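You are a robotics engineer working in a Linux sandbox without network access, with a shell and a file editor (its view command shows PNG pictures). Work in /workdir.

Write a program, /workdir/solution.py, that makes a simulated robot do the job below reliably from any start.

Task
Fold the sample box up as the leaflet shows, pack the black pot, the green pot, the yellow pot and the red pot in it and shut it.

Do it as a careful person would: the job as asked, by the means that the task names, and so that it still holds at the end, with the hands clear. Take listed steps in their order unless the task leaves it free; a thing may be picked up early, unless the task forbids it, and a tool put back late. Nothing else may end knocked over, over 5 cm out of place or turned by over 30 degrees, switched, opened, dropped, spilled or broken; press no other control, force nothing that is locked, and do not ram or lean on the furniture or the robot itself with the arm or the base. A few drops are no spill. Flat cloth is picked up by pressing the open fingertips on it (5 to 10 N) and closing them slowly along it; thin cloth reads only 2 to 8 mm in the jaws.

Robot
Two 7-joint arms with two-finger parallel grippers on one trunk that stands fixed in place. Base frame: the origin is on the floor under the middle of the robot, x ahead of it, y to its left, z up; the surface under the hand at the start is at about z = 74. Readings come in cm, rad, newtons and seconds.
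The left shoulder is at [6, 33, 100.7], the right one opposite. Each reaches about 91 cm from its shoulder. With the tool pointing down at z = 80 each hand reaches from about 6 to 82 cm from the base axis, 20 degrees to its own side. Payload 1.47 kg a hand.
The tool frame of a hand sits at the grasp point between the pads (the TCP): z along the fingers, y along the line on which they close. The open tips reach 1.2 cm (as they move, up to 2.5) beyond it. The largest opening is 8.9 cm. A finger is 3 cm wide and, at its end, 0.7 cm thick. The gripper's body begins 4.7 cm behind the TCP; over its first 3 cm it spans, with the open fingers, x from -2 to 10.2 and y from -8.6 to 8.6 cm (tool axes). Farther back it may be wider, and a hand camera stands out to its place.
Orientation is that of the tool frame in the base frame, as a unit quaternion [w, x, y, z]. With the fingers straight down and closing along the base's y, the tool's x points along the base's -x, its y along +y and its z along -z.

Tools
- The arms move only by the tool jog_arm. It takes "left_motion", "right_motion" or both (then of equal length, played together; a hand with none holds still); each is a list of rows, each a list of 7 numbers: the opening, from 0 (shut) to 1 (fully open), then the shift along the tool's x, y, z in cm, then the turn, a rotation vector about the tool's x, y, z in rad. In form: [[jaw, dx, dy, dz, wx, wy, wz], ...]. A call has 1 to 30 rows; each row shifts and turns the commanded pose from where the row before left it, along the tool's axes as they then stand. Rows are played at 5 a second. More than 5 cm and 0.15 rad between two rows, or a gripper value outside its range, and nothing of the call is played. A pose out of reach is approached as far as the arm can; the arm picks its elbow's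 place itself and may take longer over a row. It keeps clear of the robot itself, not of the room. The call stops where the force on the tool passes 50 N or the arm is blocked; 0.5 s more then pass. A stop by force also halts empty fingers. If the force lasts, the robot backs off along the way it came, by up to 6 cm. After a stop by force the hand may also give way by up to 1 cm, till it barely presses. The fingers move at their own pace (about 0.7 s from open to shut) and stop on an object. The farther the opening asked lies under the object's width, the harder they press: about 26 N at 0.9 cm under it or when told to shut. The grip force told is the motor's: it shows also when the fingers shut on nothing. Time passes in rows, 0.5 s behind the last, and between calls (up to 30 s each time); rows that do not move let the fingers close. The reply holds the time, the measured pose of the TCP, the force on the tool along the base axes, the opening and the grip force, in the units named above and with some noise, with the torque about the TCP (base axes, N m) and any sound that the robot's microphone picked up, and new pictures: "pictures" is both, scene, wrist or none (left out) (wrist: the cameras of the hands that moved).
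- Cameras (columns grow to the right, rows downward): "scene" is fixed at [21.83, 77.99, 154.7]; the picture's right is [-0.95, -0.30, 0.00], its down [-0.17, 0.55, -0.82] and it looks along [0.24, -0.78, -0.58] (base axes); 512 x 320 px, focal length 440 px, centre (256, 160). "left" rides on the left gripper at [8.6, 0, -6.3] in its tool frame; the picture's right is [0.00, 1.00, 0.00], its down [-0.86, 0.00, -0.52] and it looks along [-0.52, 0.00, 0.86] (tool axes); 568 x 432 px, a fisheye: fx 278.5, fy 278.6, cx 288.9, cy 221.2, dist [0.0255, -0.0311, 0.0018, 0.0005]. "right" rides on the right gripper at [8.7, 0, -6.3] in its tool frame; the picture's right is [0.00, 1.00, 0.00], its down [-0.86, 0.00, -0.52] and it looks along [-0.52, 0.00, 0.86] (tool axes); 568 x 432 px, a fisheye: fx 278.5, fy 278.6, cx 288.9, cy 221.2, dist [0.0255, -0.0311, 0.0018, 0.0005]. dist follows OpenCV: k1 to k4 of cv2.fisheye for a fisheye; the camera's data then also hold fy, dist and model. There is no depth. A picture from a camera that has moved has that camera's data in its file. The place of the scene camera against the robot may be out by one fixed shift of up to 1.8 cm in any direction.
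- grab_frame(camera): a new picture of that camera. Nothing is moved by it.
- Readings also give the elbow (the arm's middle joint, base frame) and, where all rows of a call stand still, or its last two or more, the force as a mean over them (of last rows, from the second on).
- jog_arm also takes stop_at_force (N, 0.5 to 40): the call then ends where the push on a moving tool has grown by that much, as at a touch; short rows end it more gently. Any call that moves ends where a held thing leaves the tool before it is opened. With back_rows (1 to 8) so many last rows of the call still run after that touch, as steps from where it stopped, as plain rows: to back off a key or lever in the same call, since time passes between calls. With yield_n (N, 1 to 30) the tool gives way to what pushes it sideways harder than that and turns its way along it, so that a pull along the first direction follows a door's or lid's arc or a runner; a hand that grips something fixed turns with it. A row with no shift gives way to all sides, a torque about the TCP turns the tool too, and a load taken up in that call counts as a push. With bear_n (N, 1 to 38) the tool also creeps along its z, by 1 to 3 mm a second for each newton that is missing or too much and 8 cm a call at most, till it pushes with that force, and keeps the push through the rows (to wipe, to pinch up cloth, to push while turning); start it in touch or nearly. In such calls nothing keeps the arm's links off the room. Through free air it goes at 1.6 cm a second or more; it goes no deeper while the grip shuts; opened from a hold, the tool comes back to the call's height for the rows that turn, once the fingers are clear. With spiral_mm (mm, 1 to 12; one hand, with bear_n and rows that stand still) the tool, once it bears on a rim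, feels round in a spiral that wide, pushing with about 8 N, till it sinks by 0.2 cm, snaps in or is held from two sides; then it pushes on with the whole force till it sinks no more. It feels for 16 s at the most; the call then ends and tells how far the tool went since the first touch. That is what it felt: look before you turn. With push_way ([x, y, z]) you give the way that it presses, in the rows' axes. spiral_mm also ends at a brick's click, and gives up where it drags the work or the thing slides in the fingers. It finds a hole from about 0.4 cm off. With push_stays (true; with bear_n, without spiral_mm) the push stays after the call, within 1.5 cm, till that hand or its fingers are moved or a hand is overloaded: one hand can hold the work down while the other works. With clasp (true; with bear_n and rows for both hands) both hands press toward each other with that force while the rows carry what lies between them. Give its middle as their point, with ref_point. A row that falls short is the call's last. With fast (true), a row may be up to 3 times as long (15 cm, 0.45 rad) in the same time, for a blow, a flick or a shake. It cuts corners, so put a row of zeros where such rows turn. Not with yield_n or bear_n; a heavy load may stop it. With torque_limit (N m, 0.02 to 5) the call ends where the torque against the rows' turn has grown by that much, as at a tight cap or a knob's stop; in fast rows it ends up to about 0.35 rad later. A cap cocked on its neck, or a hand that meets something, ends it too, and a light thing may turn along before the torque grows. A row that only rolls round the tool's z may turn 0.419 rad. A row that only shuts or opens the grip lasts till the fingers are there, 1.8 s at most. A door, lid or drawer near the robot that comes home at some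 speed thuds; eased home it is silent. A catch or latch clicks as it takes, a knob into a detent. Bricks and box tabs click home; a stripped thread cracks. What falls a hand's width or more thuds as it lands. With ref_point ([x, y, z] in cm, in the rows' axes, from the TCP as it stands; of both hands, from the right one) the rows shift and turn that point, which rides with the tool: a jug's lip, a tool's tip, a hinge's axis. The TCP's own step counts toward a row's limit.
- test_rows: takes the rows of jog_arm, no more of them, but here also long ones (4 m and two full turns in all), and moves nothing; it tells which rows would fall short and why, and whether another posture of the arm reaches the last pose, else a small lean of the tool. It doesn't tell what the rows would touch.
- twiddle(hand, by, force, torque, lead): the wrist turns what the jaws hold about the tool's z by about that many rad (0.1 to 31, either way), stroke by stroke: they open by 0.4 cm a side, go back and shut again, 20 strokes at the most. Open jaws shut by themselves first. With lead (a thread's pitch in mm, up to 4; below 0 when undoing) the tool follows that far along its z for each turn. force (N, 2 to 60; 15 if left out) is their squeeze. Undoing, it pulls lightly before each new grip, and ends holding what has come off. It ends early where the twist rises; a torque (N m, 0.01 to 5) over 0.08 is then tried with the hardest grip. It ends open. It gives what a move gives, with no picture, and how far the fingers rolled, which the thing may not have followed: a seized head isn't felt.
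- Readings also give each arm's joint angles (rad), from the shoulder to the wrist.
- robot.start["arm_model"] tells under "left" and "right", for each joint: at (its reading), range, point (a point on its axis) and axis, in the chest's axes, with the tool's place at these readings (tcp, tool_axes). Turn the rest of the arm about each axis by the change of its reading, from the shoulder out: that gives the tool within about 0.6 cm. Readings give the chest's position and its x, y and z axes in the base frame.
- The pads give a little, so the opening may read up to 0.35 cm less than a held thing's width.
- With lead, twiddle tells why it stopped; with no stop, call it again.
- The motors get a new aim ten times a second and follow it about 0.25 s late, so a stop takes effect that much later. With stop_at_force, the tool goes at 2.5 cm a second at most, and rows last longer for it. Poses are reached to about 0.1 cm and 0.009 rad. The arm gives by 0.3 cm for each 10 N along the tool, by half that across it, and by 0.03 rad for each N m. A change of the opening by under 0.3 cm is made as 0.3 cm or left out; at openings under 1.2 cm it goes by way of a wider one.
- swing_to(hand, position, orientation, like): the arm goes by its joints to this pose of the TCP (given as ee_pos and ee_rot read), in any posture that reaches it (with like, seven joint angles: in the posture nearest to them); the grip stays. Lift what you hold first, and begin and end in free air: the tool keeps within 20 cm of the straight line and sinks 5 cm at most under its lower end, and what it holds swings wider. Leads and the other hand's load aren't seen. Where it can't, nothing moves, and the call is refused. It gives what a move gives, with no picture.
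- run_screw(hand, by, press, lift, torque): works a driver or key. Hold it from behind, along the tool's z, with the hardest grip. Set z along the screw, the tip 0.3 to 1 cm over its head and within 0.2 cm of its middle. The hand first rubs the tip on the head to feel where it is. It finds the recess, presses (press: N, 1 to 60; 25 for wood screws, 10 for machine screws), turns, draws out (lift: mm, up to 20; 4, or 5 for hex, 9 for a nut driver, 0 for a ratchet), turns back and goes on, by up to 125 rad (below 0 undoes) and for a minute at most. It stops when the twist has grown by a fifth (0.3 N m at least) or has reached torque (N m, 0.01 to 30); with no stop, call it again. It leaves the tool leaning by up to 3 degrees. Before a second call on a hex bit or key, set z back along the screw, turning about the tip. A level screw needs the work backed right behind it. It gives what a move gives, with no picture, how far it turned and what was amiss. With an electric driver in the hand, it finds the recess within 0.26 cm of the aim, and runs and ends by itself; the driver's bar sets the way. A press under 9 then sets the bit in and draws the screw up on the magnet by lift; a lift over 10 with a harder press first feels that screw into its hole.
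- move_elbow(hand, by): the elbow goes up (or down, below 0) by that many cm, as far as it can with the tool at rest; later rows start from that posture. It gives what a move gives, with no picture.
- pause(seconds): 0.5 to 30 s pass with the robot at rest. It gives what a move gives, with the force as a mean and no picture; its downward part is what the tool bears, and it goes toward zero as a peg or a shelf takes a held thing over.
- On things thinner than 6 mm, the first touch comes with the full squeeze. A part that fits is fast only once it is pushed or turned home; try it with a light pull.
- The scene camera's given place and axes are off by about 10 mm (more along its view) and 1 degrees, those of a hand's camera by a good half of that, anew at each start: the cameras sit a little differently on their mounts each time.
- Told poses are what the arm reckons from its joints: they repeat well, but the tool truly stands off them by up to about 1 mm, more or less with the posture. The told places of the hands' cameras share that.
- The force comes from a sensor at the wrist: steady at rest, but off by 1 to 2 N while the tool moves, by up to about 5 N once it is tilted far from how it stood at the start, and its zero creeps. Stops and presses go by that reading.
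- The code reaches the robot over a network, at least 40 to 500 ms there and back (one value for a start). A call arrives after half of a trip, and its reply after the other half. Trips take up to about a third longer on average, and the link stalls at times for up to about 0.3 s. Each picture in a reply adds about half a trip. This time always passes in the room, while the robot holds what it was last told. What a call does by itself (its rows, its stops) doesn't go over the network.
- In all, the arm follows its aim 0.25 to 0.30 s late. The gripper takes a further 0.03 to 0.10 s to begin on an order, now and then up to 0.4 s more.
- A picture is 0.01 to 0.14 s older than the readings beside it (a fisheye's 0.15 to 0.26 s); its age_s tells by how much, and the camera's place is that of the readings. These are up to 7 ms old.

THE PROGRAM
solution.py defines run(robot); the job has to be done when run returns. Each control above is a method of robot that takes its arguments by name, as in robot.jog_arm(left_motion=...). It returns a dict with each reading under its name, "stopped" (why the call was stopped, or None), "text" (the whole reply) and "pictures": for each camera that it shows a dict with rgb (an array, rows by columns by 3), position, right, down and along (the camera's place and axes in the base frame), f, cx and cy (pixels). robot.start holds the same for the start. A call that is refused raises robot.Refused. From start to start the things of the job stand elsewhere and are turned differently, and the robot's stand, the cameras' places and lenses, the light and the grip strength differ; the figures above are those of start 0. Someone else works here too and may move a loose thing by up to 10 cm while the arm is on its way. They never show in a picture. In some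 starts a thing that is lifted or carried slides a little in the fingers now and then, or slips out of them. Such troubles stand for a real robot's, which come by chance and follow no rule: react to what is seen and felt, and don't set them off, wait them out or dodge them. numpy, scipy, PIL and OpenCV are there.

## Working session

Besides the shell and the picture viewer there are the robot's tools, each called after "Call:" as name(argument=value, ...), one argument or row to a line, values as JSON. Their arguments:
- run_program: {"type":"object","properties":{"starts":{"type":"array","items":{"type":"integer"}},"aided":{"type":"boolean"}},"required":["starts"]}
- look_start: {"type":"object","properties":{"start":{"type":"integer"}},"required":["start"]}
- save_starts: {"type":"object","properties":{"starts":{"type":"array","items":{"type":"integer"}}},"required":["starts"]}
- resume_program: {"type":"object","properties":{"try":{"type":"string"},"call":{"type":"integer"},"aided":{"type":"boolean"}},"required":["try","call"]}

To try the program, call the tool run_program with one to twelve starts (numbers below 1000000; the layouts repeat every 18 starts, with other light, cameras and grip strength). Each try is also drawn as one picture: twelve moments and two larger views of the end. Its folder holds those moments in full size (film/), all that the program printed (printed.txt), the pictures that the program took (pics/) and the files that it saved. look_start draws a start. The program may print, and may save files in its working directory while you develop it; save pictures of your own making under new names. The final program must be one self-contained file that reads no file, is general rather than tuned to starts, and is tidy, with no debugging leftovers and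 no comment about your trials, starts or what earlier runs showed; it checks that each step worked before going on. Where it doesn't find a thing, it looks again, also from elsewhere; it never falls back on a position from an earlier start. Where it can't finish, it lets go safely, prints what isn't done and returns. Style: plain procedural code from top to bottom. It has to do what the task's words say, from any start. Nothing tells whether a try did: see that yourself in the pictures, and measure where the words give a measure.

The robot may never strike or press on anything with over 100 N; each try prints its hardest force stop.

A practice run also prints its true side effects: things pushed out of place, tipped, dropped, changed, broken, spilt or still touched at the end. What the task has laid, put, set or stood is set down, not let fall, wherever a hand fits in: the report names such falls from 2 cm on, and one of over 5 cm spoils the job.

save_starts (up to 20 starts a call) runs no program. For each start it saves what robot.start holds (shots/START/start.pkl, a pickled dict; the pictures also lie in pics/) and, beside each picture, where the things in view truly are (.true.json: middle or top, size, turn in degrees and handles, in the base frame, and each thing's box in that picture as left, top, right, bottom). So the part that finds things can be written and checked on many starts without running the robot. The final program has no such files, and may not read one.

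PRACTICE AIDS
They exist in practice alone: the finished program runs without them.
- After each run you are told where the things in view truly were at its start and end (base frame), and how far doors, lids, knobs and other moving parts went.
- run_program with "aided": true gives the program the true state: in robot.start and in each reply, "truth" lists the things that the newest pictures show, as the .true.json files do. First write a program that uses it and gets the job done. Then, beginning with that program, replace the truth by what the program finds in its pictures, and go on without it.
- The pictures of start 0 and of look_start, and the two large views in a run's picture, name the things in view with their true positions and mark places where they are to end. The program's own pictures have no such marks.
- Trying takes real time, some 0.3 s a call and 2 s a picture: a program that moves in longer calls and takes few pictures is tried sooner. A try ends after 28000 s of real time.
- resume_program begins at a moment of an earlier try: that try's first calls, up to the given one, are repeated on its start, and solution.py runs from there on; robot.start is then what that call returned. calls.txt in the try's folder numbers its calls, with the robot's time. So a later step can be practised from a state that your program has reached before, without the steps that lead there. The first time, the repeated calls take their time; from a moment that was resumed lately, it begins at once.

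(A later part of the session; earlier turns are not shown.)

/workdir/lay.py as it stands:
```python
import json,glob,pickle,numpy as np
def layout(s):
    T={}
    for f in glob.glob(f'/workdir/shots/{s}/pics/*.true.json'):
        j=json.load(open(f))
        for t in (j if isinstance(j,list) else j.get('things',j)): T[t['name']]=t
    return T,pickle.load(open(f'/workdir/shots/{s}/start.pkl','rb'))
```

```bash
cd /workdir; ls; ls src; wc -l src/*.py lib1.py dev_tail.py; cat src/a_core.py
```

```text
cam.py
cn.py
dev_tail.py
kin.py
lay.py
lib0.py
lib1.py
mont.py
pics
pr.sh
runs
shots
solution.py
src
start0
t1.py
tmp
a_core.py
b_vision.py
  257 src/a_core.py
  189 src/b_vision.py
  360 lib1.py
   56 dev_tail.py
  862 total
"""Fold the sample box, pack the four pots in it and shut it.

Lengths are in cm and angles in degrees. Most places are given in the box
frame: its origin is on the table under the middle of the box's floor, y points
to the lid and x away from the robot (so it is a mirrored frame when the lid
lies to the robot's right). The "lid hand" is the one on the lid's side, the
"front hand" is the other.
"""
import cv2
import numpy as np
from scipy.optimize import least_squares
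from scipy.spatial.transform import Rotation

X, Y, Z = np.eye(3)
HANDS = ("left", "right")
SIDES = {-1: "near", 1: "far"}
ENDS = {-1: "front", 1: "back"}
COLOURS = ("black", "green", "yellow", "red")

CARD = 0.3
POT_HEIGHT = 2.5
SLOTS = np.array([[-3.5, 3.6, CARD], [3.5, 3.6, CARD], [-3.5, -3.1, CARD], [3.5, -3.1, CARD]])

FULL_OPENING = 8.89
POSTURE = [0.2, 0.1, 0.4, 2.0, 0.0, 1.0, 0.6]
JOINT_GIVE = np.array([0.4, 1.1, 1.3, 1.1, 3.0, 1.7, 8.0]) * 1e-5
EVEN_GIVE = 0.025

now = {}


def sin(angle):
    return np.sin(np.radians(angle))


def cos(angle):
    return np.cos(np.radians(angle))


def turn(vector):
    return Rotation.from_rotvec(vector, degrees=True).as_matrix()


def need(condition, complaint):
    if not condition:
        raise RuntimeError(complaint)


# ------------------------------------------------------------------ the blank

def mirrored(half):
    return half + [(-x, y) for x, y in reversed(half)]


# name: (parent, distance of the crease from the origin, way out from it, flat outline)
PANELS = {
    "floor": (None, 0.0, Y, mirrored([(8.15, -8.65), (8.15, 8.66)])),
    "front wall": ("floor", 8.65, -Y, mirrored([(8.15, -8.65), (8.15, -13.75)])),
    "wall top": ("front wall", 13.75, -Y, mirrored([(7.8, -13.75), (7.8, -14.43)])),
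    "inner wall": ("wall top", 14.43, -Y, mirrored(
        [(7.8, -14.43), (7.5, -19.15), (6.07, -19.15), (6.07, -19.43), (2.8, -19.43), (2.8, -19.15)])),
    "back wall": ("floor", 8.66, Y, mirrored([(8.15, 8.66), (8.15, 13.76)])),
    "lid": ("back wall", 13.76, Y, mirrored([(7.85, 13.76), (7.85, 30.07)])),
    "flap": ("lid", 30.07, Y, mirrored([(7.3, 30.07), (6.1, 34.4)])),
}
for s, side in SIDES.items():
    PANELS[f"{side} side"] = ("floor", 8.15, s * X, [
        (s * 8.15, -8.32), (s * 13.15, -8.32), (s * 13.15, 8.32), (s * 8.15, 8.32)])
    PANELS[f"{side} wing"] = ("lid", 7.72, s * X, [(s * x, y) for x, y in (
        (7.72, 14.35), (9.22, 15.1), (10.72, 16.9), (12.05, 19.2), (12.05, 28.2), (7.72, 29.85))])
    for e, end in ENDS.items():
        PANELS[f"{side} {end} ear"] = (f"{side} side", 8.32, e * Y, [(s * x, e * y) for x, y in (
            (8.4, 8.32), (13.0, 8.32), (13.0, 12.2), (12.0, 14.2), (8.4, 14.2))])


def box_frame(place=None):
    """Origin and axes of the box frame for a place (x, y, turn) of the box."""
    x, y, yaw = now["place"] if place is None else place
    return np.array([x, y, now["table"]]), turn(yaw * Z) @ np.diag([1, now["mirror"], 1])


def to_box(points, place=None):
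    origin, axes = box_frame(place)
    return (points - origin) @ axes


def to_base(points, place=None):
    origin, axes = box_frame(place)
    return points @ axes.T + origin


def folded(place, angles):
    """For each panel, the rotation and shift that take it from the flat blank to the base frame."""
    origin, axes = box_frame(place)
    frames = {None: (axes, origin)}
    for name, (parent, distance, out, _) in PANELS.items():
        axes, origin = frames[parent]
        crease = distance * out + CARD / 2 * Z
        fold = turn(angles[name] * np.cross(out, Z))
        frames[name] = (axes @ fold, origin + axes @ (crease - fold @ crease))
    return [frames[name] for name in PANELS]


def faces(place, angles):
    """The corners of both faces of every panel, in the base frame."""
    return [np.array([(x, y, z) for x, y in panel[3]]) @ axes.T + origin
            for panel, (axes, origin) in zip(PANELS.values(), folded(place, angles)) for z in (0, CARD)]


def rim_points():
    """Points along the panels' edges: their panel, flat position and the edge's direction."""
    index, points, ways = [], [], []
    for i, (_, _, _, outline) in enumerate(PANELS.values()):
        corners = np.array([(x, y, CARD / 2) for x, y in outline])
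        for a, b in zip(corners, np.roll(corners, -1, axis=0)):
            length = np.linalg.norm(b - a)
            for along in np.arange(0.5, length - 0.45, 0.5):
                index.append(i)
                points.append(a + (b - a) * along / length)
                ways.append((b - a) / length)
    return np.array(index), np.array(points), np.array(ways)


RIM_PANEL, RIM_POINT, RIM_WAY = rim_points()


# ------------------------------------------------------------------- the arms

def reading(hand, name):
    return now["reply"][f"{hand}_{name}"]


def tool_pose(hand):
    w, x, y, z = reading(hand, "ee_rot")
    return np.array(reading(hand, "ee_pos"), float), Rotation.from_quat([x, y, z, w]).as_matrix()


def take_stock(hand):
    """Take the measured pose as the one from which the next rows start."""
    now["aim"][hand] = (*tool_pose(hand), now["aim"][hand][2])


def finger_reach(opening):
    """How far the fingertips stand out beyond the TCP."""
    return np.sqrt(5.5 ** 2 - ((opening - 1.8) / 2) ** 2) - 2.98


def tip(hand):
    position, axes = tool_pose(hand)
    return to_box(position + axes[:, 2] * finger_reach(min(reading(hand, "grip_width"), FULL_OPENING)))


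def force(hand):
    return np.array(reading(hand, "force")) @ box_frame()[1]


def give(hand, load):
    """How far the fingertips yield to a force on them, in the arm's present posture."""
    model = now["arm model"][hand]
    axes, origin = np.eye(3), np.array(now["reply"]["chest position"], float)
    levers = []
    for point, axis, zero, angle in zip(
            np.array(model["point"]), np.array(model["axis"]), model["at"], reading(hand, "joint angles")):
        levers.append(np.cross(axes @ axis, to_base(tip(hand)) - (axes @ point + origin)))
        joint = turn(np.degrees(angle - zero) * axis)
        axes, origin = axes @ joint, origin + axes @ (point - joint @ point)
    jacobian = np.array(levers) @ box_frame()[1]
    return jacobian.T @ (JOINT_GIVE * (jacobian @ load)) + EVEN_GIVE * load


def stance(camera=0.0, x=0.0, y=0.0):
    """Tool axes: fingers down, the camera at that bearing, the wrist leaning so far toward x and y."""
    return turn([-y, x, 0]) @ turn(camera * Z) @ np.diag([1.0, -1.0, -1.0])


def pose(point, axes, opening=0.0, offset=(0, 0, 0), place=None):
    """The aim that puts the fingertips, or a point at that offset from them, at a point."""
    position = np.array(point, float) - axes @ (np.array(offset, float) + finger_reach(opening) * Z)
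    return to_base(position, place), box_frame(place)[1] @ axes @ np.diag([1, now["mirror"], 1]), opening


def touching(point, axes, way=-Z):
    """The aim that puts the corner of the shut fingertips that leads along a way at a point."""
    lead = np.clip(20 * (way @ axes), -1, 1)
    return pose(point, axes, offset=lead * [1.5, 0.45, 0])


def shifted(hand, shift=(0, 0, 0), opening=None):
    position, axes, old = now["aim"][hand]
    return position + box_frame()[1] @ np.array(shift, float), axes, old if opening is None else opening


def play(paths, step=4.0, dwell=0, **options):
    """Move each hand through its list of aims, all in step; give the reason of a stop, if any."""
    count = max(len(path) for path in paths.values()) + dwell
    rows = {hand: [] for hand in paths}
    for i in range(count):
        legs = {}
        for hand, path in paths.items():
            start, axes, _ = now["aim"][hand]
            end, end_axes, opening = now["aim"][hand] = path[min(i, len(path) - 1)]
            legs[hand] = (axes, end - start, Rotation.from_matrix(axes.T @ end_axes).as_rotvec(), opening)
        parts = max(max(1, np.linalg.norm(shift) / step, np.linalg.norm(twist) / 0.14)
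                    for _, shift, twist, _ in legs.values())
        parts = int(np.ceil(parts - 1e-6))
        for hand, (axes, shift, twist, opening) in legs.items():
            for _ in range(parts):
                row = [np.clip(opening / FULL_OPENING, 0, 1), *(shift @ axes / parts), *(twist / parts)]
                rows[hand].append([float(value) for value in row])
                axes = axes @ Rotation.from_rotvec(twist / parts).as_matrix()
    for first in range(0, max(len(each) for each in rows.values()), 30):
        motions = {f"{hand}_motion": rows[hand][first:first + 30] for hand in paths}
        reply = now["reply"] = now["robot"].jog_arm(**motions, **options)
        now["clicks"] += reply["text"].count("click")
        if reply["stopped"]:
            for hand in paths:
                take_stock(hand)
            return reply["stopped"]
    return None


def move(paths, **options):
    """A move that has to run to its end."""
    stop = play(paths, **options)
    need(not stop, f"a move was stopped ({stop})")
    need("out of reach" not in now["reply"]["text"], "a pose was out of reach")


def travel(paths, **options):
    """A move that ends in free air, where any miss can be measured and made up."""
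    for _ in range(3):
        stop = play(paths, dwell=2, **options)
        need(not stop, f"a move was stopped ({stop})")
        missed = {}
        for hand, path in paths.items():
            position, axes = tool_pose(hand)
            twist = Rotation.from_matrix(axes.T @ path[-1][1]).magnitude()
            if np.linalg.norm(position - path[-1][0]) > 0.2 or twist > 0.015:
                take_stock(hand)
                missed[hand] = path[-1:]
        paths = missed
        if not paths:
            return
    need(all(np.linalg.norm(tool_pose(hand)[0] - path[-1][0]) < 0.6 for hand, path in paths.items()),
         "a pose was out of reach")


def swing(hand, aim):
    x, y, z, w = Rotation.from_matrix(aim[1]).as_quat().tolist()
    now["reply"] = now["robot"].swing_to(hand=hand, position=aim[0].tolist(), orientation=[w, x, y, z], like=POSTURE)
    take_stock(hand)


def wait(seconds):
    now["reply"] = now["robot"].pause(seconds=seconds)
```

```bash
cd /workdir; cat src/b_vision.py; cat dev_tail.py; cat t1.py
```

```text
# ---------------------------------------------------------------- the cameras

CELL = 0.25
MAP_X, MAP_Y = np.meshgrid(np.arange(0, 110, CELL), np.arange(-80, 80, CELL), indexing="ij")


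def new_view(name, picture):
    rgb = cv2.GaussianBlur(np.asarray(picture["rgb"], np.float32), (0, 0), 0.7)
    warmth = rgb[..., 0] - rgb[..., 2]
    return {"name": name, "lens": picture, "rgb": rgb, "warmth": warmth, "tint": warmth / (rgb.sum(axis=2) + 30),
            "position": np.array(picture["position"], float),
            "axes": np.array([picture[axis] for axis in ("right", "down", "along")], float).T}


def snap(*names):
    return [new_view(name, now["robot"].grab_frame(camera=name)["pictures"][name]) for name in names]


def camera_pose(view, mounts=None):
    """The told place and axes of a camera, put right for how it sits on its mount."""
    mount = (mounts or now["mounts"]).get(view["name"], np.zeros(6))
    return view["position"] + view["axes"] @ mount[:3], view["axes"] @ turn(mount[3:])


def pixels(view, points):
    position, axes = camera_pose(view)
    lens = view["lens"]
    x, y, z = np.moveaxis((points - position) @ axes, -1, 0)
    if lens.get("model") == "fisheye":
        radius = np.hypot(x, y) + 1e-9
        angle = np.minimum(np.arctan2(radius, z), 1.5)
        scale = angle * np.polyval([*lens["dist"][::-1], 1], angle ** 2) / radius
    else:
        scale = 1 / np.maximum(z, 1e-3)
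    return np.stack([lens["cx"] + lens["f"] * scale * x, lens["cy"] + lens.get("fy", lens["f"]) * scale * y], -1)


def sample(view, layer, points):
    spots = np.clip(pixels(view, points), -10, 3000).astype(np.float32)
    return cv2.remap(view[layer], spots[..., 0], spots[..., 1], cv2.INTER_LINEAR)


def from_above(view, layer, height=0.0):
    """A layer of a picture as a map of the level plane at that height over the table."""
    return sample(view, layer, np.dstack([MAP_X, MAP_Y, np.full(MAP_X.shape, now["table"] + height)]))


def card_or_table(view):
    """A map that is 1 where the picture has the card's colour, -1 where it has the table's, else 0."""
    tint = from_above(view, "tint")
    return (tint > 0.09).astype(np.float32) - (tint < -0.07)


def on_table(points, eye):
    """Where points fall on the table as seen from a camera."""
    drop = np.maximum(eye[2] - points[..., 2:], 3.0)
    return eye + (points - eye) * (eye[2] - now["table"]) / drop


def cells(points):
    return (points[..., :2] - [MAP_X[0, 0], MAP_Y[0, 0]]) / CELL


def value_at(chart, points):
    row, column = np.clip(np.round(cells(points)).astype(int), 0, np.array(chart.shape[:2]) - 1).T
    return chart[row, column]


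def silhouette(view, outlines):
    """A map of the table that the box hides from a camera."""
    eye = camera_pose(view)[0]
    hidden = np.zeros(MAP_X.shape, np.uint8)
    for corners in outlines:
        cv2.fillPoly(hidden, [np.round(16 * cells(on_table(corners, eye))[:, ::-1]).astype(np.int32)], 1, shift=4)
    return hidden


def disc(radius, cell=CELL):
    span = np.arange(-int(radius / cell), int(radius / cell) + 1) * cell
    return (np.hypot(*np.meshgrid(span, span)) <= radius).astype(np.uint8)


def search_box(views, yaws):
    """The place at which the box's silhouette best matches the pictures, and the match (1 at most)."""
    best = (-1.0, now["place"])
    charts = [card_or_table(view)[::2, ::2] for view in views]
    for yaw in yaws:
        x, y, _ = now["place"]
        outlines = faces((x, y, yaw), now["angles"])
        spectrum = 0
        for view, chart in zip(views, charts):
            inside = silhouette(view, outlines)[::2, ::2]
            ring = cv2.dilate(inside, disc(2.5, 2 * CELL)) - inside
            pattern = (inside / max(inside.sum(), 1) - ring / max(ring.sum(), 1)).astype(np.float32)
            spectrum = spectrum + cv2.mulSpectrums(cv2.dft(chart), cv2.dft(pattern), 0, conjB=True)
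        match = np.fft.fftshift(cv2.idft(spectrum, flags=cv2.DFT_SCALE | cv2.DFT_REAL_OUTPUT)) / (2 * len(views))
        shift = (np.array(np.unravel_index(match.argmax(), match.shape)) - np.array(match.shape) // 2) * 2 * CELL
        if match.max() > best[0]:
            best = (match.max(), np.array([x + shift[0], y + shift[1], yaw]))
    return best[1], best[0]


def choose_folds(views, choices):
    """Of several sets of fold angles, take the one that the pictures bear out; the first wins a tie."""
    charts = [card_or_table(view) for view in views]
    scores = []
    for choice in choices:
        outlines = faces(now["place"], {**now["angles"], **choice})
        covered = sum((chart * silhouette(view, outlines)).sum() for view, chart in zip(views, charts))
        scores.append(covered * CELL ** 2 - 0.03 * sum(abs(choice[name] - choices[0][name]) for name in choice))
    now["angles"].update(choices[int(np.argmax(scores))])


def rim_in_base(place, angles, chosen, offset):
    """Chosen rim points, each moved by an offset in the flat blank, in the base frame."""
    axes, origins = (np.array(part)[RIM_PANEL[chosen]] for part in zip(*folded(place, angles)))
    return np.einsum("nij,nj->ni", axes, RIM_POINT[chosen] + offset) + origins


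def find_edges(view, span):
    """Follow the box's silhouette and find the step from card to table within so many pixels of it."""
    place, angles = now["place"], now["angles"]
    eye, axes = camera_pose(view)
    hidden = silhouette(view, faces(place, angles))
    every = np.arange(len(RIM_POINT))
    spot, ahead, above = (on_table(rim_in_base(place, angles, every, offset), eye)
                          for offset in (0, 0.1 * RIM_WAY, 0.1 * Z))
    out = np.cross(ahead - spot, Z)
    out /= np.linalg.norm(out, axis=1, keepdims=True) + 1e-9
    sign = value_at(hidden, spot - 0.6 * out).astype(int) - value_at(hidden, spot + 0.6 * out)
    chosen = np.flatnonzero(sign)
    out = (sign[:, None] * out)[chosen]
    face = np.sign(((above - spot)[chosen] * out).sum(axis=1))[:, None] * CARD / 2 * Z
    spot = on_table(rim_in_base(place, angles, chosen, face), eye)
    pitch = 0.1 / (np.linalg.norm(pixels(view, spot + 0.1 * out) - pixels(view, spot), axis=1) + 1e-3)

    offsets = np.arange(-span - 3, span + 3.1, 0.5)
    line = spot[:, None] + (pitch[:, None] * offsets)[..., None] * out[:, None]
    warmth, tint = sample(view, "warmth", line), sample(view, "tint", line)
    fall = warmth[:, 4:-8] - warmth[:, 8:-4]
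    fitting = (tint[:, :-12] > 0.06) & (tint[:, 12:] < -0.07)
    peak = np.clip(np.argmax(fall * fitting, axis=1), 1, fall.shape[1] - 2)
    rows = np.arange(len(peak))
    before, top, after = (fall[rows, peak + k] for k in (-1, 0, 1))
    found = fitting[rows, peak] & (top >= np.maximum(before, after)) & (top > 8)
    offset = offsets[peak + 6] + 0.25 * (after - before) / (2 * top - before - after + 1e-6)
    rays = (spot + (offset * pitch)[:, None] * out - eye) @ axes
    return view, chosen[found], face[found], out[found], pitch[found], rays[found]


def fit_box(views, loose=(), calibrate=False):
    """Fit the box's place and the loose folds, or the cameras' mounts, to the edges in the pictures.

    Gives the number of edge points that fit and their share of all that were found.
    """
    cameras = HANDS if calibrate else ()
    values = np.concatenate([now["place"], [0.0], [now["angles"][name] for name in loose],
                             *(now["mounts"][name] for name in cameras)])
    expected = np.concatenate([values[:4 + len(loose)], np.zeros(6 * len(cameras))])
    spread = np.array([10, 10, 20, 0.2] + [5.0] * len(loose) + [0.3] * 6 * len(cameras))

    def unpack(values):
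        angles = {**now["angles"], **dict(zip(loose, values[4:]))}
        mounts = {**now["mounts"], **dict(zip(cameras, values[4 + len(loose):].reshape(-1, 6)))}
        return values[:3], angles, mounts

    def misses(values):
        place, angles, mounts = unpack(values)
        parts = []
        for view, chosen, face, out, pitch, rays in edges:
            eye, axes = camera_pose(view, mounts)
            rays = rays @ axes.T
            seen = eye + rays * (now["table"] - eye[2]) / rays[:, 2:]
            model = on_table(rim_in_base(place, angles, chosen, face), eye)
            parts.append(((seen - model) * out).sum(axis=1) / pitch - values[3])
        return np.concatenate(parts)

    for span, slack in ((16, 4.0), (10, 2.0), (5, 1.0), (3, 0.7)):
        edges = [find_edges(view, span) for view in views]
        for _ in range(2):
            weights = (1 + (misses(values) / slack) ** 2) ** -0.5
            values = least_squares(lambda v: np.concatenate([weights * misses(v), (v - expected) / spread]),
                                   values, method="lm", max_nfev=3 * (len(values) + 1)).x
        now["place"], now["angles"], now["mounts"] = unpack(values)
    edges = [find_edges(view, 8) for view in views]
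    good = np.abs(misses(values)) < 1.5
    return good.sum(), good.sum() / max(len(good), 1)


# ======================= development wrapper (not part of the final program)
import sys as _sys, pickle as _pk, copy as _cp, time as _tm, traceback as _tb
_LOG=[]; _OUT=[]; _real_print=print
_AB={'right side':'sR','left side':'sL','right front ear':'eRF','left front ear':'eLF','right back ear':'eRB','left back ear':'eLB','front wall':'fw','wall top':'wt','inner wall':'iw','back wall':'bw','lid':'lid','lid flap':'flap','right lid wing':'wR','left lid wing':'wL'}
def _note(*a): _OUT.append(' '.join(str(x) for x in a))
def print(*a): _note('PRINT',*a); _real_print(*a)
def _tag():
    f=_sys._getframe(2); names=[]
    while f and f.f_code.co_name not in ('run','_run'):
        if f.f_code.co_name not in ('play','<listcomp>','call','do_job') and not f.f_code.co_name.startswith('_'): names.append(f.f_code.co_name)
        f=f.f_back
    return '.'.join(names[::-1][-3:])
def _truth(r):
    T=r.get('truth') or []; H={t['name'][11:]:t['now'] for t in T if 'now' in t}
    s=' '.join(f'{a}={H[n]:.0f}' for n,a in _AB.items() if n in H and abs(H[n])>.7)
    for t in T:
        if t['name']=='sample box': s+=f" box={t['centre'][:2]},{t['yaw']}"
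    return s
def _snapshot(): return _cp.deepcopy({k:v for k,v in now.items() if k not in ('robot','reply')})
class _Robot:
    def __init__(s,r): s.r=r; s.start=r.start; s.Refused=r.Refused; s.n=0
    def __getattr__(s,name):
        def call(**kw):
            tag=_tag(); s.n+=1
            try: r=getattr(s.r,name)(**kw)
            except s.r.Refused as e: _note(s.n,tag,'REFUSED',e); raise
            _LOG.append(dict(n=s.n,tag=tag,name=name,kw=kw,r=dict(r),now=_snapshot()))
            if name=='grab_frame':
                if r.get('truth'): _note(s.n,tag,'TRUE',_truth(r))
                return r
            old=now['reply']; now['reply']=r; t=f"{s.n} t={r['clock']} {tag}"
            for h in HANDS:
                if h+'_motion' in kw or kw.get('hand')==h:
                    t+=f" | {h[0]} tip={np.round(tip(h),2).tolist()} e={np.round(tool_pose(h)[0]-now['aim'][h][0],1).tolist()} F={np.round(force(h),1).tolist()} w={r[h+'_grip_width']} q={np.round(r[h+'_joint angles'],1).tolist()}"
            if r['stopped']: t+=' STOP '+str(r['stopped'])[:110]
            for l in r['text'].split('\n'):
                if not l.startswith(('left_','right_','chest','clock','stopped in','stops so far')) and 'joints allow' not in l: t+=' ## '+l
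            _note(t); now['reply']=old
            return r
        return call
_fit_box=fit_box
def fit_box(*a,**k):
    t=_tm.time(); q=_fit_box(*a,**k)
    _note('   FIT',np.round(now['place'],2).tolist(),q[0],round(q[1],2),' '.join(f"{''.join(w[0] for w in n.split()) if ' ' in n else n}={v:.0f}" for n,v in now['angles'].items() if abs(v)>1.5),f'{_tm.time()-t:.1f}s', {h:np.round(m,2).tolist() for h,m in now['mounts'].items()} if k.get('calibrate') else '')
    return q
_run=run
def run(robot):
    rb=_Robot(robot)
    try:
        if 'RESUME' in globals():
            L=_pk.load(open(RESUME[0],'rb')); e=[l for l in L if l['n']==RESUME[1]][0]
            now.update(e['now']); now.update(robot=rb,reply=[l for l in L if l['n']<=RESUME[1] and l['name']!='grab_frame'][-1]['r']); rb.n=RESUME[1]
            RESUME[2](rb)
        else: _run(rb)
    finally:
        _pk.dump(_LOG,open('log.pkl','wb')); open('out.txt','w').write('\n'.join(_OUT))
exec(open('src/a_core.py').read()+open('src/b_vision.py').read())
from lay import layout
import time
for s in range(18):
    T,st=layout(s); b=T['sample box']
    now.update(table=74.,mirror=1,place=np.array([45.,0,0]),angles=dict.fromkeys(PANELS,0.),mounts={h:np.zeros(6) for h in HANDS})
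    views=[new_view(n,p) for n,p in st['pictures'].items()]
    t=time.time(); p,m=search_box(views,range(-180,180,5))
    print(s,p,round(m,2),b['centre'][:2],b['yaw'],round(time.time()-t,1))
```

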